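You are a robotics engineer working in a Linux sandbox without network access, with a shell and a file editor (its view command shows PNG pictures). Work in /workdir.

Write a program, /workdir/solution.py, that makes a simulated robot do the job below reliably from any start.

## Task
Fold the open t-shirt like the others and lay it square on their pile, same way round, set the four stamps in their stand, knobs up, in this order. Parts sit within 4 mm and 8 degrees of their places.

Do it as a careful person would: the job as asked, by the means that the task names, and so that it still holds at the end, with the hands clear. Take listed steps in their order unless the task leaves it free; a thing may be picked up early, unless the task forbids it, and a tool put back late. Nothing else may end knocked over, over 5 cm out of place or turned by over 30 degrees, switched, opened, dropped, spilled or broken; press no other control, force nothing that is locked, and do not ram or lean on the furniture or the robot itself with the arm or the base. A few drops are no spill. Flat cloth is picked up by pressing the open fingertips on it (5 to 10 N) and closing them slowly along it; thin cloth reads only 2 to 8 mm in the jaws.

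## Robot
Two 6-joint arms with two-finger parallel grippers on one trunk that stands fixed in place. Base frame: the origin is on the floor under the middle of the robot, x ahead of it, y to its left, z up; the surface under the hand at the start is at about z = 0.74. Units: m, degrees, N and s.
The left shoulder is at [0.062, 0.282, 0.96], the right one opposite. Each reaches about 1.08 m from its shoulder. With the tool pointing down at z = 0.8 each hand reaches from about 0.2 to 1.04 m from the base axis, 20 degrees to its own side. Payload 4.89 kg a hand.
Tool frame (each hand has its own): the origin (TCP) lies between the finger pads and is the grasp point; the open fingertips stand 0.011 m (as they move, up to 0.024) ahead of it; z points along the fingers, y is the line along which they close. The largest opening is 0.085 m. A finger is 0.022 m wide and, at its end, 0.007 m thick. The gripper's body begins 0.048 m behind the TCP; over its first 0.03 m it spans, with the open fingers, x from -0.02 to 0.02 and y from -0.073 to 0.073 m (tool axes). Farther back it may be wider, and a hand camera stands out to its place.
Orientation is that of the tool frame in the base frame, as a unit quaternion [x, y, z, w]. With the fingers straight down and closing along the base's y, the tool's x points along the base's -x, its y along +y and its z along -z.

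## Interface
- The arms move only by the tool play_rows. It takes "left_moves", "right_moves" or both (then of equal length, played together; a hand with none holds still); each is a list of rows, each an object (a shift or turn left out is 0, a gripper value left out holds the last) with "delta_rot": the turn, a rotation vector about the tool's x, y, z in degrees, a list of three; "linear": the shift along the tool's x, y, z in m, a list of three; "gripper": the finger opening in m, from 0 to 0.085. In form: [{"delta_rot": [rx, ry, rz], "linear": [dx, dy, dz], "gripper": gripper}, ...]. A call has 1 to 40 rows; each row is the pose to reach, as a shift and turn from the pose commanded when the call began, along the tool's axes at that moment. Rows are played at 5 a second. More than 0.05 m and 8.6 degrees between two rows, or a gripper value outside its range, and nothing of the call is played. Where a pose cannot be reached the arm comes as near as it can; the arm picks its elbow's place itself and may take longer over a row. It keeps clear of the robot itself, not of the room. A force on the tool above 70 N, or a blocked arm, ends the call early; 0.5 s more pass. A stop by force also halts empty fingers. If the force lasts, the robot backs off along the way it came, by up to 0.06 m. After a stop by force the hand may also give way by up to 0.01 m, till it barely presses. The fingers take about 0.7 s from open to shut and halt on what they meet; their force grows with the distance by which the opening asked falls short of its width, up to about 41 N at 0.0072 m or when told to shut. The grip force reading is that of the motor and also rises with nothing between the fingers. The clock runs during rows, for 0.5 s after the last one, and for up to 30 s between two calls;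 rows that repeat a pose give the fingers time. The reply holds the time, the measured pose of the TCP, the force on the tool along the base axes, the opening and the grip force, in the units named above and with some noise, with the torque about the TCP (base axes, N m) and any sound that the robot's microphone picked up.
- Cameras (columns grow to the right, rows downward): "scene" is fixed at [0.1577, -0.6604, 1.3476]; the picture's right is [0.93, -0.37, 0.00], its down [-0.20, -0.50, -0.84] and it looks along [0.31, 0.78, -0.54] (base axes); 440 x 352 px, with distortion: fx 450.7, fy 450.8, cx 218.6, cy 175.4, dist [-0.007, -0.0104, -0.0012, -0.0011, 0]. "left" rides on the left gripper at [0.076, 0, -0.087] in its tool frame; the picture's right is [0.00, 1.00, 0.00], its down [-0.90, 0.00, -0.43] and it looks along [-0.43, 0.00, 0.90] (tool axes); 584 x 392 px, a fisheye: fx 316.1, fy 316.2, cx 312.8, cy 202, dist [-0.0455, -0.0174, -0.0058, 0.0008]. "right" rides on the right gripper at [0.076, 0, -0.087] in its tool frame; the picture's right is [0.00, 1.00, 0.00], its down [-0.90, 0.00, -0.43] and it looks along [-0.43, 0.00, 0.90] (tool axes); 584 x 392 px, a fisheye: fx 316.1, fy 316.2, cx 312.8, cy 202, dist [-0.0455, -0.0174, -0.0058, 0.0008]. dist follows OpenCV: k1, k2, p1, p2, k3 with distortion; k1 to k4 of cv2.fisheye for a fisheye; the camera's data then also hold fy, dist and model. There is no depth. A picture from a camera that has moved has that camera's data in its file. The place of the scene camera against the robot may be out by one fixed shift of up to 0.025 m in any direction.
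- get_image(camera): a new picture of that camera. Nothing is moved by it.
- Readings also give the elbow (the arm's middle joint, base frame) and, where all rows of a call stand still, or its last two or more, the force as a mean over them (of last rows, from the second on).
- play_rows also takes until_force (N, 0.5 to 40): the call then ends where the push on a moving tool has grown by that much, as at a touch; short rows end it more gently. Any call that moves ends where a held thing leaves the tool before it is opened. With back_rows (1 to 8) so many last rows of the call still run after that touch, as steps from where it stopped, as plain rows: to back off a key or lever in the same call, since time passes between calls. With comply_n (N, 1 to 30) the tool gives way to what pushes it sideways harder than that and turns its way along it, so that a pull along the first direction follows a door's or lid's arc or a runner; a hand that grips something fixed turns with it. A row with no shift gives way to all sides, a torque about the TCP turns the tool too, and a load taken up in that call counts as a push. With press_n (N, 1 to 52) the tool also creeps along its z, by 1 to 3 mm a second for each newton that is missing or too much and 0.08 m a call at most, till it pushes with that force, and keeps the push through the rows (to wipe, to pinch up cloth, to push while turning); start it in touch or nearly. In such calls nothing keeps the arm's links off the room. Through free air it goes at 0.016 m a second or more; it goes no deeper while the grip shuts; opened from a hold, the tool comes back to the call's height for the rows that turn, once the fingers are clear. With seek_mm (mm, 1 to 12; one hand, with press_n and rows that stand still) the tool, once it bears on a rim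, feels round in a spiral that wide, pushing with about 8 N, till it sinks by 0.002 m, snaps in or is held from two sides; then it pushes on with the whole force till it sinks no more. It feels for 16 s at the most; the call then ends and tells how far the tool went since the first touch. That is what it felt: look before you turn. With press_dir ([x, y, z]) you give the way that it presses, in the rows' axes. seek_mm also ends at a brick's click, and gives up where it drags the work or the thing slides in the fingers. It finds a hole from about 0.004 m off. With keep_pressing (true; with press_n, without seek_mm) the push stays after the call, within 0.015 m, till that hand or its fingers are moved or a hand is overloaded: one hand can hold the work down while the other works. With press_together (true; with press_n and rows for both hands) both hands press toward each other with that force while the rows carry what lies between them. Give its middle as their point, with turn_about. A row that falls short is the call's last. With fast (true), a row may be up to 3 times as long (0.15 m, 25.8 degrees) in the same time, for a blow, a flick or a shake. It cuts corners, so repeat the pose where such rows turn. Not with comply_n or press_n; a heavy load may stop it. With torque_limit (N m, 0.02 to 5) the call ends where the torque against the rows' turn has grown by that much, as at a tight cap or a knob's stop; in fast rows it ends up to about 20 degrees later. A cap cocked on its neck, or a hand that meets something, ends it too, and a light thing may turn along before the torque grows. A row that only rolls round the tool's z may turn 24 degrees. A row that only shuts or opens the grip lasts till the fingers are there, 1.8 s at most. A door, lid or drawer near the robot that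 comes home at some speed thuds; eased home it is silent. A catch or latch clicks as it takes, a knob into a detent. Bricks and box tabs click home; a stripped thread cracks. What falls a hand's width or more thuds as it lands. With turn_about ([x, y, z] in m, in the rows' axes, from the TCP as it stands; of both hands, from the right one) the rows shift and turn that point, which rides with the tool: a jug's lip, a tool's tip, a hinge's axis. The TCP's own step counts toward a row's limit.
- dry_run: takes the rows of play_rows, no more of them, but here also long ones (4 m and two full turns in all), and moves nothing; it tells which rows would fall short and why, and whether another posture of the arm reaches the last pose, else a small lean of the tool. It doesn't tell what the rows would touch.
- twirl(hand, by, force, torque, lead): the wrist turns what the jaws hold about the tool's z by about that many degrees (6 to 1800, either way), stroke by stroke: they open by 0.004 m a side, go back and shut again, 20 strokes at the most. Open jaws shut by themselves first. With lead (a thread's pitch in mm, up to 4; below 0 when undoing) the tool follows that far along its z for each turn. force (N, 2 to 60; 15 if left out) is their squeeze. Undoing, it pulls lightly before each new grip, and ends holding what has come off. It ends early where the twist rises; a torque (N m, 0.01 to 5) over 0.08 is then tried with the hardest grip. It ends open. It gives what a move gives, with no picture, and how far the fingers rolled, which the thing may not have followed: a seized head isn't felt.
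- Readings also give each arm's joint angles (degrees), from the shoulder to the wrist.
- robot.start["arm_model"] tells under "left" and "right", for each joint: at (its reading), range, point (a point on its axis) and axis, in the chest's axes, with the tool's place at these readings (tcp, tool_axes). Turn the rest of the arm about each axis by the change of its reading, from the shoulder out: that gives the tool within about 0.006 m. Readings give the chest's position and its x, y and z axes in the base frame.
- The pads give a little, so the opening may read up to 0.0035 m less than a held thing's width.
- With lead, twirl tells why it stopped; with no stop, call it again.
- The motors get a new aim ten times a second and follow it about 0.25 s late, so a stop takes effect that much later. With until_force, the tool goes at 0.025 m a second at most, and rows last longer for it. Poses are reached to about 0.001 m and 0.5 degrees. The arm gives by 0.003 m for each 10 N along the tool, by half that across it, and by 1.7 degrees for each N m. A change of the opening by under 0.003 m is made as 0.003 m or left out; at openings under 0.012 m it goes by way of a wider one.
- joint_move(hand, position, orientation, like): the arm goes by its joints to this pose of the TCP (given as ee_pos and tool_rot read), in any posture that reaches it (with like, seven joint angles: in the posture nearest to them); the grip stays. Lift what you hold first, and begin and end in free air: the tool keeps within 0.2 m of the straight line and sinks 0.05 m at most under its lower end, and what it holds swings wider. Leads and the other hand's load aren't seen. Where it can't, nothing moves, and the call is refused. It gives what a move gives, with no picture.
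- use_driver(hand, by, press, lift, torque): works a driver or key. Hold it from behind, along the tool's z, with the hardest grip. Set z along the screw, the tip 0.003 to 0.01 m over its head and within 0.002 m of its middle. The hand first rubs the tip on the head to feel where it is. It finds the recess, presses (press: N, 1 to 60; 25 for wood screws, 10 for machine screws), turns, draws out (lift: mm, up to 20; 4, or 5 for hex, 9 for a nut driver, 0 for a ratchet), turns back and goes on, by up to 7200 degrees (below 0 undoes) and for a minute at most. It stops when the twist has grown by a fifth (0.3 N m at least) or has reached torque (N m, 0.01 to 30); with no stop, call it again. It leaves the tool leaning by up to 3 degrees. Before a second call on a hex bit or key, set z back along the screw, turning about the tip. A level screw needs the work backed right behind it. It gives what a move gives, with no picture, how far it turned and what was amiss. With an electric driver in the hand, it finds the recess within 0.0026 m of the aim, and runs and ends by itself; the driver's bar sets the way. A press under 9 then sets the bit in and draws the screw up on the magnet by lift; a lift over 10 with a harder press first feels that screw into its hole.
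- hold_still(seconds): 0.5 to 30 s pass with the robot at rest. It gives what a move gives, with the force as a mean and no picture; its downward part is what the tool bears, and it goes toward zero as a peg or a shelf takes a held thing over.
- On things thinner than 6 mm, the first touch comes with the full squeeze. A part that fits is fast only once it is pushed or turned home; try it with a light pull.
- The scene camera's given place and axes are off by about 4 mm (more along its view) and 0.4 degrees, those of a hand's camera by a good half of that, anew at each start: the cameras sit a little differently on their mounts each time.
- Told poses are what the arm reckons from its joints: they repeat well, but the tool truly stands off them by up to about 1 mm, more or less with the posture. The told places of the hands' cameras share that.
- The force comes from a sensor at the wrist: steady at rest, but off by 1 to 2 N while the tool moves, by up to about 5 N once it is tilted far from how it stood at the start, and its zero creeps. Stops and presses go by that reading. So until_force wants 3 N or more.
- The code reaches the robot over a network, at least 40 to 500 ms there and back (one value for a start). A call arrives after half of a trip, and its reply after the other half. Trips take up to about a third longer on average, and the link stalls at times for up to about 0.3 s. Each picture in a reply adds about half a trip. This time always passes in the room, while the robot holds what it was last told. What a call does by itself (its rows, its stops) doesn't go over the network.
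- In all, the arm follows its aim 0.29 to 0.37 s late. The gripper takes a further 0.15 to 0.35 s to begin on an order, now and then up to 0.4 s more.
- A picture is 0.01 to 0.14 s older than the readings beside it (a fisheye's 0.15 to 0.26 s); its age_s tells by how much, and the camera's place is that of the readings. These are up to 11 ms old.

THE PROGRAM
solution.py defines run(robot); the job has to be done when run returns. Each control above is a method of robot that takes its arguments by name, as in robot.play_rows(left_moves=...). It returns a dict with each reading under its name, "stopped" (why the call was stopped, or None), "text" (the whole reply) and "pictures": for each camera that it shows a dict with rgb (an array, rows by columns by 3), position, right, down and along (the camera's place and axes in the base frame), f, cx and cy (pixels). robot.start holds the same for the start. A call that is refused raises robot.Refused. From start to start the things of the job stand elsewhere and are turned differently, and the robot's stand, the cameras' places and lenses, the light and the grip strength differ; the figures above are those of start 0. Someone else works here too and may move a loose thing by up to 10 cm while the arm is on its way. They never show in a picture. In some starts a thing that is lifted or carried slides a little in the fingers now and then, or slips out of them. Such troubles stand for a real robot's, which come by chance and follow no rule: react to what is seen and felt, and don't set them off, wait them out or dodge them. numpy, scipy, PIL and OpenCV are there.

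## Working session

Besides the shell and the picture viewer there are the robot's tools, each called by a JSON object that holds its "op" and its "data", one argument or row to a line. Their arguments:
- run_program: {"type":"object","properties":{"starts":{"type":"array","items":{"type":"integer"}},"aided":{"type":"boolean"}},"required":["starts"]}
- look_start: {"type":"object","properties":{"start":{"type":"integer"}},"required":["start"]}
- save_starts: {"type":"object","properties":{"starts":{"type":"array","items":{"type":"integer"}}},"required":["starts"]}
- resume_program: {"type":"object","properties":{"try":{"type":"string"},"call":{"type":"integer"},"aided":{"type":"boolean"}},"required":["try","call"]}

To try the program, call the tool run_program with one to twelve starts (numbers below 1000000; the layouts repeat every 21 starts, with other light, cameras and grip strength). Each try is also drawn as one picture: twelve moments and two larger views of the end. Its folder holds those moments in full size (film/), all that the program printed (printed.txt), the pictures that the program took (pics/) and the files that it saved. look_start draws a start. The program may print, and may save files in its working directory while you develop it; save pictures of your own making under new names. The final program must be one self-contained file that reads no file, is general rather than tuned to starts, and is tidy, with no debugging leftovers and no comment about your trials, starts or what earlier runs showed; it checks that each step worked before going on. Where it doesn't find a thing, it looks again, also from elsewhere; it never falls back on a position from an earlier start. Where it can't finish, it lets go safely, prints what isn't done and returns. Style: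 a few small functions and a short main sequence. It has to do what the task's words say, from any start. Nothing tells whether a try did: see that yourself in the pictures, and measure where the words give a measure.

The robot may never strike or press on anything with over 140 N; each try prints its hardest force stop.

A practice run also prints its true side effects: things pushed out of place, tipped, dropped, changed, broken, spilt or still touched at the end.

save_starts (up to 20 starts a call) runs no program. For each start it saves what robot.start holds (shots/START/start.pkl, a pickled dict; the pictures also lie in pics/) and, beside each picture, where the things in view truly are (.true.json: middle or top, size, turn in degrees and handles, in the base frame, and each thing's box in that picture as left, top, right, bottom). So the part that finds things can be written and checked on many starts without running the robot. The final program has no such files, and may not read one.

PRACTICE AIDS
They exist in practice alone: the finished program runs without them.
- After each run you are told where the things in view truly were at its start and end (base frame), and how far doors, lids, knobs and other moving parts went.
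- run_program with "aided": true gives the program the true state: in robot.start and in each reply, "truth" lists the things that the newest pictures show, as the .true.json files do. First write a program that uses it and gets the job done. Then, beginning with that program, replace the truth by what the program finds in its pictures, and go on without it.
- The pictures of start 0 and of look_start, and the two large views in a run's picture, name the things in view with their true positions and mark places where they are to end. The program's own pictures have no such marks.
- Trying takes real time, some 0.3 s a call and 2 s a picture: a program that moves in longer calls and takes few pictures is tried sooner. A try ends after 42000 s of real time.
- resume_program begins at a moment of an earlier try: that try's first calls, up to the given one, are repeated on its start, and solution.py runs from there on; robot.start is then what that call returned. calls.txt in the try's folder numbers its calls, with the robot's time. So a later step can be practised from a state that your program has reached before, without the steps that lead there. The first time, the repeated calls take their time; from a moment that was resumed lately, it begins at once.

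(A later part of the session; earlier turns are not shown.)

{"op": "run_program", "data": {
  "starts": [0,16,18,2,5,6,14,19],
  "aided": true
}}

```text
start 0: the program ran to its end; ended at 217 s after 193 calls; force stops 0; side effects: none; picture: runs/045_start0/film.png
truly, at the start (base frame, m): blue t-shirt middle [0.506, -0.25, 0.742], its own corners (two of the hem, then the upper outer ends) [[0.283, -0.428, 0.742], [0.266, -0.096, 0.742], [0.608, 0.008, 0.743], [0.634, -0.496, 0.743]], the middle of its top edge [0.709, -0.239, 0.742], 100% lying open; round stamp middle [0.33, 0.109, 0.763], turned 72.0 degrees; round stamp middle [0.319, 0.242, 0.763], turned 2.0 degrees; round stamp middle [0.407, -0.052, 0.763], turned -17.0 degrees; round stamp middle [0.457, 0.216, 0.763], turned 17.0 degrees; stamp stand middle [0.565, 0.15, 0.749], turned -90.0 degrees; kit case middle [0.855, 0.11, 0.757], turned 90.0 degrees; napkin middle [0.88, -0.26, 0.741], its own corners [[1.044, -0.128, 0.741], [0.748, -0.097, 0.742], [0.722, -0.392, 0.741], [1.008, -0.422, 0.741]], 99% lying open; hexagonal resist block middle [0.75, -0.545, 0.758], turned 107.0 degrees
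truly, at the end (base frame, m): blue t-shirt middle [0.451, -0.63, 0.795], its own corners (two of the hem, then the upper outer ends) [[0.417, -0.586, 0.791], [0.4, -0.647, 0.799], [0.482, -0.581, 0.796], [0.476, -0.696, 0.783]], the middle of its top edge [0.568, -0.625, 0.783], 25% lying open; round stamp middle [0.33, 0.109, 0.763], turned 72.0 degrees; round stamp middle [0.319, 0.242, 0.763], turned 2.0 degrees; round stamp middle [0.407, -0.052, 0.763], turned -17.0 degrees; round stamp middle [0.457, 0.216, 0.763], turned 17.0 degrees; folded blue t-shirt middle [0.465, -0.622, 0.771], turned -98.0 degrees; folded blue t-shirt middle [0.464, -0.624, 0.75], turned -100.0 degrees; hexagonal resist block middle [0.75, -0.545, 0.758], turned 107.0 degrees
bite 0.008 0.078
bite 0.0084 0.082
draw -1.0 -0.112 0.035
draw 1.0 -0.094 0.08

start 16: the program ran to its end; ended at 216 s after 183 calls; force stops 0; side effects: none; picture: runs/045_start16/film.png
truly, at the start (base frame, m): blue t-shirt middle [0.506, -0.25, 0.742], its own corners (two of the hem, then the upper outer ends) [[0.283, -0.428, 0.742], [0.266, -0.096, 0.742], [0.608, 0.008, 0.743], [0.634, -0.496, 0.743]], the middle of its top edge [0.709, -0.239, 0.742], 100% lying open; round stamp middle [0.378, 0.078, 0.763], turned 64.0 degrees; round stamp middle [0.417, -0.041, 0.763], turned -125.0 degrees; round stamp middle [0.303, 0.134, 0.763], turned 171.0 degrees; round stamp middle [0.469, 0.26, 0.763], turned 121.0 degrees; stamp stand middle [0.565, 0.15, 0.749], turned -90.0 degrees; napkin middle [0.88, -0.26, 0.741], its own corners [[1.044, -0.128, 0.741], [0.748, -0.097, 0.742], [0.722, -0.392, 0.741], [1.008, -0.422, 0.741]], 99% lying open; kit case middle [0.855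, 0.11, 0.757], turned 90.0 degrees; hexagonal resist block middle [0.75, -0.545, 0.758], turned 107.0 degrees; blue indigo pot middle [0.825, -0.545, 0.766], turned 90.0 degrees
truly, at the end (base frame, m): blue t-shirt middle [0.497, -0.664, 0.793], its own corners (two of the hem, then the upper outer ends) [[0.433, -0.633, 0.791], [0.465, -0.715, 0.789], [0.486, -0.608, 0.795], [0.554, -0.689, 0.783]], the middle of its top edge [0.598, -0.598, 0.783], 28% lying open; round stamp middle [0.378, 0.078, 0.763], turned 64.0 degrees; round stamp middle [0.417, -0.041, 0.763], turned -125.0 degrees; round stamp middle [0.303, 0.134, 0.763], turned 171.0 degrees; round stamp middle [0.469, 0.26, 0.763], turned 121.0 degrees; folded blue t-shirt middle [0.51, -0.657, 0.771], turned -58.0 degrees; folded blue t-shirt middle [0.505, -0.659, 0.75], turned -61.0 degrees; hexagonal resist block middle [0.75, -0.545, 0.758], turned 107.0 degrees
bite 0.0083 0.082
bite 0.0088 0.082
draw -1.0 -0.118 0.029
draw 1.0 -0.088 0.086

start 18: the program ran to its end; ended at 242 s after 323 calls; force stops 0; side effects: none; picture: runs/045_start18/film.png
truly, at the start (base frame, m): blue t-shirt middle [0.806, -0.25, 0.742], its own corners (two of the hem, then the upper outer ends) [[0.583, -0.428, 0.742], [0.566, -0.096, 0.742], [0.908, 0.008, 0.743], [0.934, -0.496, 0.743]], the middle of its top edge [1.009, -0.239, 0.742], 100% lying open; round stamp middle [0.771, 0.147, 0.763], turned -76.0 degrees; round stamp middle [0.657, 0.232, 0.763], turned -23.0 degrees; round stamp middle [0.722, 0.048, 0.763], turned -4.0 degrees; round stamp middle [0.6, 0.093, 0.763], turned -89.0 degrees
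truly, at the end (base frame, m): blue t-shirt middle [0.83, -0.654, 0.794], its own corners (two of the hem, then the upper outer ends) [[0.772, -0.624, 0.792], [0.787, -0.688, 0.788], [0.847, -0.6, 0.787], [0.871, -0.696, 0.783]], the middle of its top edge [0.931, -0.593, 0.783], 27% lying open; round stamp middle [0.771, 0.147, 0.763], turned -76.0 degrees; round stamp middle [0.657, 0.232, 0.763], turned -23.0 degrees; round stamp middle [0.722, 0.048, 0.763], turned -4.0 degrees; round stamp middle [0.6, 0.093, 0.763], turned -89.0 degrees
bite 0.0087 0.086
bite 0.0103 0.098
draw -1.0 -0.108 0.039
draw 1.0 -0.1 0.084

start 2: the program ran to its end; ended at 232 s after 194 calls; force stops 0; side effects: none; picture: runs/045_start2/film.png
truly, at the start (base frame, m): blue t-shirt middle [0.744, 0.15, 0.742], its own corners (two of the hem, then the upper outer ends) [[0.966, 0.328, 0.742], [0.984, -0.004, 0.742], [0.642, -0.108, 0.743], [0.616, 0.396, 0.743]], the middle of its top edge [0.541, 0.139, 0.742], 100% lying open; round stamp middle [0.922, -0.083, 0.763], turned -154.0 degrees; round stamp middle [0.78, -0.139, 0.763], turned 20.0 degrees; round stamp middle [0.857, -0.17, 0.763], turned -144.0 degrees; round stamp middle [0.873, -0.365, 0.763], turned 126.0 degrees; napkin middle [0.37, 0.16, 0.741], its own corners [[0.206, 0.027, 0.741], [0.502, -0.003, 0.742], [0.528, 0.292, 0.741], [0.242, 0.322, 0.741]], 99% lying open; kit case middle [0.395, -0.21, 0.757], turned -90.0 degrees; stamp stand middle [0.685, -0.25, 0.749], turned 90.0 degrees; hexagonal resist block middle [0.5, 0.445, 0.758], turned -73.0 degrees; blue indigo pot middle [0.425, 0.445, 0.766], turned -90.0 degrees
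truly, at the end (base frame, m): blue t-shirt middle [0.753, 0.531, 0.793], its own corners (two of the hem, then the upper outer ends) [[0.785, 0.465, 0.791], [0.807, 0.534, 0.788], [0.728, 0.503, 0.795], [0.752, 0.58, 0.782]], the middle of its top edge [0.631, 0.554, 0.783], 27% lying open; round stamp middle [0.922, -0.083, 0.763], turned -154.0 degrees; round stamp middle [0.78, -0.139, 0.763], turned 20.0 degrees; round stamp middle [0.857, -0.17, 0.763], turned -144.0 degrees; round stamp middle [0.873, -0.365, 0.763], turned 126.0 degrees; red madder pot middle [0.387, 0.525, 0.766], turned -90.0 degrees; square resist block middle [0.462, 0.525, 0.758], turned -73.0 degrees; blue indigo pot middle [0.425, 0.445, 0.766], turned -90.0 degrees; purple logwood pot middle [0.312, 0.525, 0.766], turned -90.0 degrees; hexagonal resist block middle [0.5, 0.445, 0.758], turned -73.0 degrees; triangular resist block middle [0.356, 0.447, 0.758], turned -73.0 degrees; yellow weld pot middle [0.275, 0.445, 0.766], turned -90.0 degrees; folded blue t-shirt middle [0.739, 0.531, 0.771], turned 77.0 degrees; folded blue t-shirt middle [0.741, 0.53, 0.75], turned 75.0 degrees; kit case middle [0.395, -0.21, 0.757], turned -90.0 degrees
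bite 0.0076 0.082
bite 0.0076 0.09
draw -1.0 -0.116 0.031
draw 1.0 -0.092 0.084

start 5: the program ran to its end; ended at 286 s after 210 calls; force stops 0; side effects: none; picture: runs/045_start5/film.png
truly, at the start (base frame, m): blue t-shirt middle [0.744, 0.2, 0.742], its own corners (two of the hem, then the upper outer ends) [[0.966, 0.378, 0.742], [0.984, 0.046, 0.742], [0.642, -0.058, 0.743], [0.616, 0.446, 0.743]], the middle of its top edge [0.541, 0.189, 0.742], 100% lying open; round stamp middle [0.837, -0.062, 0.763], turned 48.0 degrees; round stamp middle [0.89, -0.214, 0.763], turned 178.0 degrees; round stamp middle [0.901, -0.299, 0.763], turned -14.0 degrees; round stamp middle [0.958, -0.092, 0.763], turned -167.0 degrees; stamp stand middle [0.685, -0.2, 0.749], turned 90.0 degrees; kit case middle [0.395, -0.16, 0.757], turned -90.0 degrees; napkin middle [0.37, 0.21, 0.741], its own corners [[0.206, 0.077, 0.741], [0.502, 0.047, 0.742], [0.528, 0.342, 0.741], [0.242, 0.372, 0.741]], 99% lying open; hexagonal resist block middle [0.5, 0.495, 0.758], turned -73.0 degrees; blue indigo pot middle [0.425, 0.495, 0.766], turned -90.0 degrees
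truly, at the end (base frame, m): blue t-shirt middle [0.79, 0.592, 0.794], its own corners (two of the hem, then the upper outer ends) [[0.818, 0.535, 0.79], [0.835, 0.604, 0.792], [0.758, 0.557, 0.796], [0.75, 0.661, 0.783]], the middle of its top edge [0.669, 0.604, 0.783], 26% lying open; round stamp middle [0.837, -0.062, 0.763], turned 48.0 degrees; round stamp middle [0.89, -0.214, 0.763], turned 178.0 degrees; round stamp middle [0.901, -0.299, 0.763], turned -14.0 degrees; round stamp middle [0.958, -0.092, 0.763], turned -167.0 degrees; blue indigo pot middle [0.425, 0.495, 0.766], turned -90.0 degrees; red madder pot middle [0.387, 0.575, 0.766], turned -90.0 degrees; square resist block middle [0.462, 0.575, 0.758], turned -73.0 degrees; hexagonal resist block middle [0.5, 0.495, 0.758], turned -73.0 degrees; triangular resist block middle [0.356, 0.497, 0.758], turned -73.0 degrees; purple logwood pot middle [0.312, 0.575, 0.766], turned -90.0 degrees; yellow weld pot middle [0.275, 0.495, 0.766], turned -90.0 degrees; folded blue t-shirt middle [0.773, 0.591, 0.771], turned 75.0 degrees; folded blue t-shirt middle [0.775, 0.587, 0.75], turned 72.0 degrees
bite 0.0084 0.082
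bite 0.0087 0.086
draw -1.0 -0.112 0.035
draw 1.0 -0.09 0.08

start 6: the program ran to its end; ended at 248 s after 204 calls; force stops 0; side effects: none; picture: runs/045_start6/film.png
truly, at the start (base frame, m): blue t-shirt middle [0.744, 0.1, 0.742], its own corners (two of the hem, then the upper outer ends) [[0.966, 0.278, 0.742], [0.984, -0.054, 0.742], [0.642, -0.158, 0.743], [0.616, 0.346, 0.743]], the middle of its top edge [0.541, 0.089, 0.742], 100% lying open; round stamp middle [0.941, -0.304, 0.763], turned -176.0 degrees; round stamp middle [0.824, -0.414, 0.763], turned 106.0 degrees; round stamp middle [0.765, -0.201, 0.763], turned 160.0 degrees; round stamp middle [0.82, -0.318, 0.763], turned -175.0 degrees; stamp stand middle [0.685, -0.3, 0.749], turned 90.0 degrees; kit case middle [0.395, -0.26, 0.757], turned -90.0 degrees; hexagonal resist block middle [0.5, 0.395, 0.758], turned -73.0 degrees; napkin middle [0.37, 0.11, 0.741], its own corners [[0.206, -0.023, 0.741], [0.502, -0.053, 0.742], [0.528, 0.242, 0.741], [0.242, 0.272, 0.741]], 99% lying open; blue indigo pot middle [0.425, 0.395, 0.766], turned -90.0 degrees; square resist block middle [0.462, 0.475, 0.758], turned -73.0 degrees
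truly, at the end (base frame, m): blue t-shirt middle [0.803, 0.514, 0.795], its own corners (two of the hem, then the upper outer ends) [[0.855, 0.503, 0.791], [0.848, 0.541, 0.789], [0.805, 0.459, 0.792], [0.774, 0.555, 0.782]], the middle of its top edge [0.699, 0.455, 0.783], 25% lying open; round stamp middle [0.941, -0.304, 0.763], turned -176.0 degrees; round stamp middle [0.824, -0.414, 0.763], turned 106.0 degrees; round stamp middle [0.765, -0.201, 0.763], turned 160.0 degrees; round stamp middle [0.82, -0.318, 0.763], turned -175.0 degrees; red madder pot middle [0.387, 0.475, 0.766], turned -90.0 degrees; square resist block middle [0.462, 0.475, 0.758], turned -73.0 degrees; purple logwood pot middle [0.312, 0.475, 0.766], turned -90.0 degrees; blue indigo pot middle [0.425, 0.395, 0.766], turned -90.0 degrees; hexagonal resist block middle [0.5, 0.395, 0.758], turned -73.0 degrees; triangular resist block middle [0.356, 0.397, 0.758], turned -73.0 degrees; yellow weld pot middle [0.275, 0.395, 0.766], turned -90.0 degrees; kit case middle [0.395, -0.26, 0.757], turned -90.0 degrees
bite 0.0105 0.08
bite 0.0109 0.09
draw -1.0 -0.104 0.043
draw 1.0 -0.098 0.084

start 14: the program ran to its end; ended at 254 s after 187 calls; force stops 0; side effects: none; picture: runs/045_start14/film.png
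truly, at the start (base frame, m): blue t-shirt middle [0.744, 0.25, 0.742], its own corners (two of the hem, then the upper outer ends) [[0.966, 0.428, 0.742], [0.984, 0.096, 0.742], [0.642, -0.008, 0.743], [0.616, 0.496, 0.743]], the middle of its top edge [0.541, 0.239, 0.742], 100% lying open; round stamp middle [0.831, 0.015, 0.763], turned 92.0 degrees; round stamp middle [0.949, -0.202, 0.763], turned -81.0 degrees; round stamp middle [0.773, -0.263, 0.763], turned 153.0 degrees; round stamp middle [0.817, -0.178, 0.763], turned -119.0 degrees; kit case middle [0.395, -0.11, 0.757], turned -90.0 degrees; napkin middle [0.37, 0.26, 0.741], its own corners [[0.206, 0.127, 0.741], [0.502, 0.097, 0.742], [0.528, 0.392, 0.741], [0.242, 0.422, 0.741]], 99% lying open; stamp stand middle [0.685, -0.15, 0.749], turned 90.0 degrees
truly, at the end (base frame, m): blue t-shirt middle [0.769, 0.686, 0.793], its own corners (two of the hem, then the upper outer ends) [[0.83, 0.667, 0.792], [0.818, 0.719, 0.79], [0.763, 0.619, 0.791], [0.709, 0.707, 0.783]], the middle of its top edge [0.66, 0.637, 0.783], 27% lying open; round stamp middle [0.831, 0.015, 0.763], turned 92.0 degrees; round stamp middle [0.949, -0.202, 0.763], turned -81.0 degrees; round stamp middle [0.773, -0.263, 0.763], turned 153.0 degrees; round stamp middle [0.817, -0.178, 0.763], turned -119.0 degrees; blue indigo pot middle [0.425, 0.545, 0.766], turned -90.0 degrees; hexagonal resist block middle [0.5, 0.545, 0.758], turned -73.0 degrees; red madder pot middle [0.387, 0.625, 0.766], turned -90.0 degrees; square resist block middle [0.462, 0.625, 0.758], turned -73.0 degrees; triangular resist block middle [0.356, 0.547, 0.758], turned -73.0 degrees; purple logwood pot middle [0.312, 0.625, 0.766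], turned -90.0 degrees; napkin middle [0.37, 0.26, 0.741], its own corners [[0.206, 0.127, 0.741], [0.502, 0.097, 0.742], [0.528, 0.392, 0.741], [0.242, 0.422, 0.741]], 99% lying open; folded blue t-shirt middle [0.759, 0.678, 0.771], turned 112.0 degrees
bite 0.0073 0.08
bite 0.0084 0.078
draw -1.0 -0.118 0.029
draw 1.0 -0.09 0.086

start 19: the program ran to its end; ended at 310 s after 232 calls; force stops 0; side effects: none; picture: runs/045_start19/film.png
truly, at the start (base frame, m): blue t-shirt middle [0.744, 0.25, 0.742], its own corners (two of the hem, then the upper outer ends) [[0.966, 0.428, 0.742], [0.984, 0.096, 0.742], [0.642, -0.008, 0.743], [0.616, 0.496, 0.743]], the middle of its top edge [0.541, 0.239, 0.742], 100% lying open; round stamp middle [0.796, 0.05, 0.763], turned -78.0 degrees; round stamp middle [0.791, -0.028, 0.763], turned -12.0 degrees; round stamp middle [0.933, -0.142, 0.763], turned -70.0 degrees; round stamp middle [0.774, -0.209, 0.763], turned -104.0 degrees; stamp stand middle [0.685, -0.15, 0.749], turned 90.0 degrees; kit case middle [0.395, -0.11, 0.757], turned -90.0 degrees; napkin middle [0.37, 0.26, 0.741], its own corners [[0.206, 0.127, 0.741], [0.502, 0.097, 0.742], [0.528, 0.392, 0.741], [0.242, 0.422, 0.741]], 99% lying open; hexagonal resist block middle [0.5, 0.545, 0.758], turned -73.0 degrees; blue indigo pot middle [0.425, 0.545, 0.766], turned -90.0 degrees
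truly, at the end (base frame, m): blue t-shirt middle [0.778, 0.677, 0.794], its own corners (two of the hem, then the upper outer ends) [[0.818, 0.625, 0.791], [0.823, 0.684, 0.793], [0.744, 0.64, 0.795], [0.745, 0.734, 0.782]], the middle of its top edge [0.657, 0.689, 0.783], 26% lying open; round stamp middle [0.796, 0.05, 0.763], turned -78.0 degrees; round stamp middle [0.791, -0.028, 0.763], turned -12.0 degrees; round stamp middle [0.933, -0.142, 0.763], turned -70.0 degrees; round stamp middle [0.774, -0.209, 0.763], turned -104.0 degrees; blue indigo pot middle [0.425, 0.545, 0.766], turned -90.0 degrees; hexagonal resist block middle [0.5, 0.545, 0.758], turned -73.0 degrees; red madder pot middle [0.387, 0.625, 0.766], turned -90.0 degrees; square resist block middle [0.462, 0.625, 0.758], turned -73.0 degrees; triangular resist block middle [0.356, 0.547, 0.758], turned -73.0 degrees; purple logwood pot middle [0.312, 0.625, 0.766], turned -90.0 degrees; napkin middle [0.37, 0.26, 0.741], its own corners [[0.206, 0.127, 0.741], [0.502, 0.097, 0.742], [0.528, 0.392, 0.741], [0.242, 0.422, 0.741]], 99% lying open; folded blue t-shirt middle [0.761, 0.676, 0.771], turned 70.0 degrees
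bite 0.0094 0.078
bite 0.0097 0.086
draw -1.0 -0.114 0.033
draw 1.0 -0.092 0.08
```

```bash
cd /workdir && python3 dev/fv.py 045 0 16 18 2 5 6 14 19 && awk 'length>120' dev/final.py | head; wc -l dev/final.py; grep -n "print(" dev/final.py
```

```text
0 looks 3 u -111..114 v -98..84 print v -4 turn +3.1
16 looks 3 u -110..115 v -91..94 print v +3 turn +0.5
18 looks 3 u -107..117 v -105..89 print v -3 turn +2.1
2 looks 3 u -112..121 v -91..93 
5 looks 3 u -114..116 v -92..86 print v +8 turn +3.4
6 looks 3 u -103..120 v -99..86 print v -9 turn +1.4
14 looks 3 u -115..115 v -97..93 print v -11 turn +4.8
19 looks 3 u -124..111 v -98..95 print v +7 turn +8.2
877 dev/final.py
875:            print(f'Not done: {job}; {trouble}.')
```

```bash
cd /workdir && sed -n 1,450p dev/final.py
```

```text
"""Folds a t-shirt on to its pile, then sets four stamps in their stand. Metres, degrees and newtons."""
from collections import namedtuple
from contextlib import suppress

import cv2
import numpy as np
from scipy.ndimage import binary_fill_holes, gaussian_filter1d
from scipy.optimize import least_squares
from scipy.spatial.transform import Rotation, Slerp

TABLE = 0.74
OPEN = 0.085
EASY_REACH = 0.55
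TRIES = 5
UP = np.array([0.0, 0.0, 1.0])
UPRIGHT = np.zeros(2)
ALONG, ACROSS = 0, 1
CAMERA = np.array([0.076, 0, -0.087])
SEARCH_SPOTS = [np.array([x, y]) for x in (0.45, 0.75) for y in (-0.6, -0.2, 0.2, 0.6)]

# The outline of half a t-shirt: along it from the hem to the neck, and out from its middle line.
HALF_SHIRT = np.array([(-0.22, 0), (-0.22, 0.166), (0.04, 0.169), (0.025, 0.206), (0.117, 0.259),
                       (0.186, 0.142), (0.228, 0.056), (0.215, 0.001)])
HALF_PILE = np.array([0.107, 0.088])
HALF_STAND = np.array([0.116, 0.032])
STAMP_RADIUS = 0.0233
KNOB_WIDTH = 0.0255
KNOB_TOP = TABLE + 0.046
STAND_TOP = TABLE + 0.018
HOLE_FLOOR = TABLE + 0.006
PITCH = 0.056
HOLES = np.array([(PITCH * (i - 1.5), 0) for i in range(4)])

Pose = namedtuple('Pose', 'pos rot grip', defaults=[None])
Thing = namedtuple('Thing', 'name shape radius turn look z score')


class Trouble(Exception):
    """A step cannot be finished."""


# ---------------------------------------------------------------- geometry

def unit(degrees):
    return np.array([np.cos(np.radians(degrees)), np.sin(np.radians(degrees))])


def azimuth(vector):
    return np.degrees(np.arctan2(vector[1], vector[0]))


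def wrap(degrees):
    return (degrees + 180) % 360 - 180


def spin(degrees):
    return Rotation.from_euler('z', degrees, degrees=True)


def orient(yaw, lean=UPRIGHT):
    """Fingers down, turned by yaw, their tips swung by the level vector lean."""
    swing = Rotation.from_rotvec([lean[1], -lean[0], 0], degrees=True)
    return swing * Rotation.from_euler('yz', [180, yaw], degrees=True)


def yaw_of(pose):
    x, y, _, _ = pose.rot.as_quat()
    return wrap(2 * azimuth([y, -x]))


def tips_at(xy, height, rot):
    """The pose that has the lowest edge of the nearly shut fingertips this high over the table."""
    x, y, z = rot.as_matrix().T
    edge = 0.011 * abs(x[2]) + 0.008 * abs(y[2])
    return Pose(np.r_[xy, TABLE + height + edge] - 0.023 * z, rot)


def apart(a, b):
    return np.linalg.norm(a.pos - b.pos), np.degrees((a.rot.inv() * b.rot).magnitude())


def between(a, b, share):
    turn = Slerp([0, 1], Rotation.concatenate([a.rot, b.rot]))
    return Pose(a.pos + (b.pos - a.pos) * share, turn(share), b.grip)


def shifted(pose, shift, grip=None):
    return Pose(pose.pos + shift, pose.rot, pose.grip if grip is None else grip)


class Frame:
    """Level axes on the table: u along the heading, v to its left."""

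    def __init__(self, origin, heading):
        self.origin, self.heading = np.asarray(origin, float), heading
        self.axes = np.array([unit(heading), unit(heading + 90)])

    def at(self, uv):
        return self.origin + np.asarray(uv) @ self.axes

    def local(self, xy):
        return (np.asarray(xy) - self.origin) @ self.axes.T


# ---------------------------------------------------------------- moving

class Hand:
    """One arm, moved through poses given in the base frame."""

    def __init__(self, robot, side):
        self.robot, self.side = robot, side
        self.base = np.array(robot.start['arm_model'][side]['point'][0][:2])
        self.read(robot.start)
        self.aim, self.view = self.pose, None

    def read(self, reply):
        self.pose = Pose(np.array(reply[self.side + '_ee_pos']), Rotation.from_quat(reply[self.side + '_tool_rot']))
        self.gap, self.load = reply[self.side + '_finger_gap'], reply[self.side + '_ft_force'][2]
        self.squeeze = reply[self.side + '_grip_force']

    def rows(self, poses):
        back, turn, rows = self.aim.rot.inv(), np.zeros(3), []
        for pose in poses:
            direct = (back * pose.rot).as_rotvec(degrees=True)
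            long_way = direct * (1 - 360 / (np.linalg.norm(direct) + 1e-9))
            turn = min(direct, long_way, key=lambda vector: np.linalg.norm(vector - turn))
            rows.append({'linear': back.apply(pose.pos - self.aim.pos).tolist(), 'delta_rot': turn.tolist(),
                         **({} if pose.grip is None else {'gripper': float(pose.grip)})})
        return {self.side + '_moves': rows}

    def play(self, poses, **options):
        """One call; tells whether it got to its last pose."""
        try:
            reply = self.robot.play_rows(**self.rows(poses), **options)
        except self.robot.Refused:
            reply = {**self.robot.hold_still(seconds=0.5), 'stopped': 'refused'}
        self.read(reply)
        miss, twist = apart(self.pose, poses[-1])
        arrived = not reply['stopped'] and miss <= 0.008 and twist <= 4
        self.aim = Pose(*poses[-1][:2]) if arrived and 'press_n' not in options else self.pose
        return arrived

    def move(self, ways, step=0.045, **options):
        """Passes through the poses; tells whether it got to the last."""
        poses = []
        for a, b in zip([self.aim] + ways, ways):
            distance, turn = apart(a, b)
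            count = int(max(distance / step, turn / 8.4)) + 1
            poses += [between(a, b, (i + 1) / count) for i in range(count)]
        return all(self.play(poses[first:first + 40], **options) for first in range(0, len(poses), 40))

    def go(self, ways, **options):
        if not self.move(ways, **options):
            raise Trouble(f'the {self.side} hand was stopped on its way')

    def eased(self, pose, by):
        """The pose, moved toward where the arm reaches with ease (away from there, if by is below 0)."""
        out = pose.pos[:2] - self.base
        excess = np.linalg.norm(out) - EASY_REACH
        return shifted(pose, np.r_[-unit(azimuth(out)) * np.sign(excess) * min(by, abs(excess)), 0])

    def route(self, pose, clear=0.1):
        """A way to the pose from above, turning so that the wrist stays off its stop."""
        rises = [max(0, TABLE + clear - p.pos[2]) for p in (self.aim, pose)]
        start, end = (self.eased(shifted(p, rise * UP), rise / 4) for p, rise in zip((self.aim, pose), rises))
        ahead = azimuth((start.pos + end.pos)[:2] / 2 - self.base)
        half_turn = spin((wrap(yaw_of(end) - ahead) - wrap(yaw_of(start) - ahead)) / 2)
        middle = between(start._replace(rot=half_turn * start.rot), end._replace(rot=half_turn.inv() * end.rot), 0.5)
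        distance, twist = apart(start, end)
        return [start._replace(grip=None), self.eased(middle, min(0.1, distance / 4 + twist / 1500)), end, pose]

    def reaches(self, pose, spare=0.012):
        """Whether the arm gets to the pose with a little to spare."""
        return 'short' not in self.robot.dry_run(**self.rows(self.route(pose) + [self.eased(pose, -spare)]))['text']

    def travel(self, pose, clear=0.1):
        self.go(self.route(pose, clear))

    def park(self):
        pose = Pose(np.r_[self.base * (1, 1.3) + (0.38, 0), TABLE + 0.3], orient(0))
        if apart(self.aim, pose)[0] > 0.02:
            self.travel(pose)

    def settle(self):
        """Lets the arm come to rest; later moves are reckoned from where it then stands."""
        self.move([self.aim])
        self.aim = self.pose

    def picture(self):
        self.settle()
        self.view = balanced(self.robot.get_image(camera=self.side)['pictures'][self.side])
        return self.view


def take(hands, xy):
    """The hand that stands nearer to the place; the other one makes room."""
    nearest, *others = sorted(hands, key=lambda hand: np.linalg.norm(hand.base - xy))
    park_all(others)
    return nearest


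def park_all(hands):
    for hand in hands:
        hand.park()


def in_reach(hand, xy, height, yaw, lean=UPRIGHT, axis=None, spare=0.012):
    """Fingertips at xy, leaning no more than is needed beyond lean (along axis alone, if given) to get there."""
    out = unit(azimuth(xy - hand.base)) * np.sign(np.linalg.norm(xy - hand.base) - EASY_REACH)
    swing = out if axis is None else axis * np.sign(axis @ out)
    for extra in range(0, 70, 5):
        for share in (1, 0.5) if axis is None and extra > 10 else (1,):
            tilt = lean * share + extra * swing
            pose = tips_at(xy, height, orient(yaw, tilt))
            if np.linalg.norm(tilt) < 62 and hand.reaches(pose, spare):
                return pose
    raise Trouble(f'{xy.round(2)} is out of reach')


def closing_yaw(hand, xy, heading):
    """Of the two yaws that close the fingers along the heading, the one that twists the wrist less."""
    return min((heading + 90, heading - 90), key=lambda yaw: abs(wrap(yaw - azimuth(xy - hand.base))))


def holds(hand):
    return 0.002 < hand.gap < 0.028


def let_go(hand):
    hand.move([shifted(hand.aim, 0, min(OPEN, hand.gap + 0.03))])
    hand.move([shifted(hand.aim, 0.05 * UP)])


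def set_down(hand):
    """Lowers whatever the hand still holds till it bears, and lets go of it."""
    if hand.gap > 0.002 and hand.squeeze > 8:
        hand.settle()
        hand.move([shifted(hand.aim, (TABLE + 0.025 - hand.aim.pos[2]) * UP)], until_force=4)
        let_go(hand)


# ---------------------------------------------------------------- seeing

def balanced(picture):
    """Adds the picture's log colours, taken against those of the grey table top."""
    logs = np.log(cv2.GaussianBlur(picture['rgb'].astype(np.float32), (0, 0), 0.8) + 6)
    red, green, blue = logs.transpose(2, 0, 1)
    grey = (abs(red - green) < 0.15) & (abs(blue - green + 0.07) < 0.2) & (green > 4.6) & (green < 5.5)
    return {**picture, 'logs': logs - (np.median(logs[grey], axis=0) if grey.any() else 5.2)}


def colours(picture, points, z):
    """Log red, green and blue at these points of a level plane; nan where the camera can't see."""
    rays = np.dstack([points, np.full(points.shape[:2], z)]) - picture['position']
    x, y, depth = (rays @ picture[axis] for axis in ('right', 'down', 'along'))
    off = np.hypot(x, y) + 1e-9
    angle = np.arctan2(off, depth)
    on_hand = len(picture['dist']) == 4
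    scale = angle * np.polyval([*picture['dist'][::-1], 1], angle ** 2) / off if on_hand else np.tan(angle) / off
    columns, rows = picture['cx'] + picture['f'] * x * scale, picture['cy'] + picture['fy'] * y * scale
    logs = cv2.remap(picture['logs'], columns.astype(np.float32), rows.astype(np.float32), cv2.INTER_LINEAR,
                     borderValue=(np.nan,) * 3)
    behind_fingers = on_hand & (y > 0.13 * depth) & (abs(x) > 0.29 * depth)
    logs[(angle > 0.95) | behind_fingers] = np.nan
    return logs.transpose(2, 0, 1)


def ramp(value, low, high):
    """Runs from -1 at low to 1 at high; 0 for what is unseen."""
    return np.nan_to_num(np.clip(2 * (value - low) / (high - low) - 1, -1, 1))


def blue_dye(red, green, blue):
    return ramp(np.minimum(blue - np.maximum(red, green), blue + 1.8), 0.18, 0.3)


def cloth(*logs):
    dye = blue_dye(*logs)
    return np.where(binary_fill_holes(dye > 0.5), 1, dye)


def pale_wood(red, green, blue):
    around = cv2.blur(np.nan_to_num(red).clip(-0.5, 0.5), (len(red) // 12,) * 2)
    return np.where((blue < -1.6) & (red < -1.5), 1, ramp(red - around, -0.04, 0.08))


def brown(red, green, blue):
    return ramp(red - green - 0.05 * green.clip(-1, 0), 0.03, 0.2)


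def brown_not_black(red, green, blue):
    return brown(red - np.interp(green, (-1.8, -1.1), (0.18, 0)), green, blue)


def dark(red, green, blue):
    return -np.nan_to_num(red)


def white_line(red, green, blue):
    return ramp(cv2.morphologyEx(np.nan_to_num(blue), cv2.MORPH_TOPHAT, np.ones((9, 9))), 0.2, 0.7)


def in_shirt(u, v):
    inside = np.zeros(u.shape, bool)
    for (u0, v0), (u1, v1) in zip(HALF_SHIRT, HALF_SHIRT[1:]):
        inside ^= ((v0 <= abs(v)) != (v1 <= abs(v))) & (u < u0 + (u1 - u0) * (abs(v) - v0) / (v1 - v0))
    return inside


def in_pile(u, v):
    return (abs(u) < HALF_PILE[0]) & (abs(v) < HALF_PILE[1])


def in_stand(u, v):
    return (abs(u) < HALF_STAND[0]) & (abs(v) < HALF_STAND[1]) & (np.hypot(u % PITCH - PITCH / 2, v) > STAMP_RADIUS)


def in_disc(u, v):
    return np.hypot(u, v) < STAMP_RADIUS


def in_band(u, v):
    return (abs(u) < 0.002) & (abs(v) < 0.018)


SHIRT = Thing('the open t-shirt', in_shirt, 0.31, 360, cloth, TABLE + 0.004, 0.55)
PILE = Thing('the pile', in_pile, 0.17, 180, cloth, TABLE + 0.035, 0.65)
STAND = Thing('the stamp stand', in_stand, 0.14, 180, pale_wood, STAND_TOP, 0.5)
STAMP = Thing('a loose stamp', in_disc, 0.04, 1, brown, TABLE + 0.015, 0.65)
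STAMP_AFAR = STAMP._replace(look=brown_not_black)
BAND = Thing('the band of a stamp', in_band, 0.032, 180, white_line, TABLE + 0.035, 0.72)
HOLE = Thing('a hole', in_disc, 0.04, 1, dark, STAND_TOP, 0.05)


def grid(half, cell):
    steps = np.arange(-round(half / cell), round(half / cell) + 1) * cell
    return np.dstack(np.meshgrid(steps, steps, indexing='ij'))


def match(picture, thing, around, spread, headings, cell, allowed=None):
    """Score and frame of the best place for the thing: its look is inside its shape and not round it."""
    field, patch = around + grid(thing.radius + spread, cell), grid(thing.radius, cell)
    seen = thing.look(*colours(picture, field, thing.z)).astype(np.float32)
    places = field[:1 - len(patch), :1 - len(patch)] - patch[0, 0]
    best = -np.inf, Frame(around, 0)
    for heading in headings:
        mask = thing.shape(*Frame((0, 0), heading).local(patch).transpose(2, 0, 1)).astype(np.float32)
        band = cv2.dilate(mask, np.ones((2 * round(0.012 / cell) + 1,) * 2, np.uint8)) - mask
        scores = cv2.matchTemplate(seen, (mask / mask.sum() - band / band.sum()) / 2, cv2.TM_CCORR)
        if allowed:
            scores[~allowed(places)] = -1
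        if scores.max() > best[0]:
            best = scores.max(), Frame(places.reshape(-1, 2)[scores.argmax()], heading)
    return best


def find(picture, thing, around, spread, allowed=None):
    _, rough = match(picture, thing, around, spread, range(0, thing.turn, 6), 0.004, allowed)
    return match(picture, thing, rough.origin, 0.006, rough.heading + np.arange(-4, 4.1, 0.5), 0.0015)


def rim_centre(picture, thing, around):
    """Middle of a stamp or a hole from the edge round it; None where no such circle is near."""
    score, frame = match(picture, thing, around, 0.02, [0], 0.001)
    centre = frame.origin
    ways, radii = unit(np.arange(0, 360, 5)).T, STAMP_RADIUS + np.linspace(-0.006, 0.006, 61)
    for _ in range(3):
        light = np.exp(colours(picture, centre + ways[:, None] * radii[:, None], thing.z)).sum(axis=0)
        rim = radii[gaussian_filter1d(np.nan_to_num(light), 2, order=1).argmax(axis=1)]
        fit = least_squares(lambda p: ways @ p[:2] + p[2] - rim, [0, 0, np.median(rim)], loss='cauchy', f_scale=3e-4)
        centre = centre + fit.x[:2]
    middle, edge = np.median(colours(picture, centre + ways * np.array([[[0.005]], [[0.02]]]), thing.z)[0], axis=1)
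    is_round = np.mean(abs(fit.fun) < 7e-4) > 0.45 and abs(fit.x[2] - STAMP_RADIUS) < 0.0018
    if is_round and score > 0.5 * thing.score and middle > edge - 0.6:
        return centre


def look(hand, xy, height=0.38):
    """A picture from above the place, or from as near there as the arm gets."""
    yaw = azimuth(xy - hand.base)
    for back in np.arange(0, 0.45, 0.04):
        rot = orient(yaw, unit(yaw) * (np.degrees(np.arctan2(back, height)) - 10))
        pose = Pose(np.r_[xy - back * unit(yaw), TABLE + height] - rot.apply(CAMERA), rot, OPEN)
        if hand.reaches(pose):
            hand.travel(pose)
            return hand.picture()
    raise Trouble(f'the {hand.side} hand gets no view of {xy.round(2)}')


def glimpse(robot, thing):
    """Where the robot's first pictures suggest that the thing is."""
    found = [find(balanced(picture), thing, np.array([0.65, 0]), 0.6) for picture in robot.start['pictures'].values()]
    return max(found, key=lambda scored: scored[0])[1].origin


def views(hands, guesses):
    """Spots, each with a picture from above it: the guesses first, then the rest of the table."""
    for spot in [*guesses] + sorted(SEARCH_SPOTS, key=lambda spot: np.linalg.norm(spot - guesses[0])):
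        if min(np.linalg.norm(spot - hand.base) for hand in hands) < 1:
            with suppress(Trouble):
                yield spot, look(take(hands, spot), spot)


def locate(hands, thing, guesses, allowed=None):
    """The thing's frame, as seen from right above it."""
    for spot, picture in views(hands, guesses):
        score, frame = find(picture, thing, spot, 0.3, allowed)
        if score > 0.65 * thing.score and (score < thing.score or np.linalg.norm(frame.origin - spot) > 0.06):
            score, frame = find(look(take(hands, frame.origin), frame.origin), thing, frame.origin, 0.12, allowed)
        if score > thing.score:
            return frame
    raise Trouble(f'{thing.name} was not found')


def outline(hand, frame, spot, z):
    """Looks at the garment from above a spot of the frame, and gives its points in that frame."""
    field = grid(0.32, 0.002)
    for height in (0.38, 0.46):
        seen = cloth(*colours(look(hand, frame.at(spot), height), frame.at(field), z))
        _, parts = cv2.connectedComponents((seen > 0).astype(np.uint8))
        votes = np.bincount(parts[np.all(abs(field) < (0.22, 0.08), axis=2)], minlength=2)[1:]
        if votes.max() > 2000:
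            return field[parts == 1 + votes.argmax()]
    raise Trouble('the t-shirt is no longer where it lay')


def span(points, axis, middle, half_width):
    """The least and greatest reach of the points along the axis, in a band that runs along it."""
    band = points[abs(points[:, 1 - axis] - middle) < half_width, axis]
    if not band.size:
        raise Trouble('the t-shirt is out of shape')
    return np.array([band.min(), band.max()])


# ---------------------------------------------------------------- folding the t-shirt

CROSS_FOLD = -0.027
# The hem's way to the collar: share of the distance, height, and lean of the fingers.
HEM_ARCH = [(0.06, 0.04, 15), (0.22, 0.09, 40), (0.45, 0.125, 55), (0.7, 0.125, 60), (0.9, 0.08, 60), (1, 0.04, 55)]


def pinch(hand, xy, facing, opening=0.03):
    """Presses the open fingertips on the cloth and shuts them the way they face; tells if both layers came."""
    yaw = closing_yaw(hand, xy, facing)
    pose = in_reach(hand, xy, 0.005, yaw, UPRIGHT, unit(yaw), 0.004)._replace(grip=opening)
    hand.travel(shifted(pose, 0.02 * UP))
    hand.go([pose])
    creep = np.r_[-0.003 * unit(facing), 0]
    shutting = [shifted(pose, creep * share, opening * (1 - share)) for share in (0.17, 0.34, 0.51, 0.68, 1, 1, 1, 1)]
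    hand.move([pose] * 4 + shutting, press_n=7, press_dir=pose.rot.inv().apply(-UP).tolist())
```

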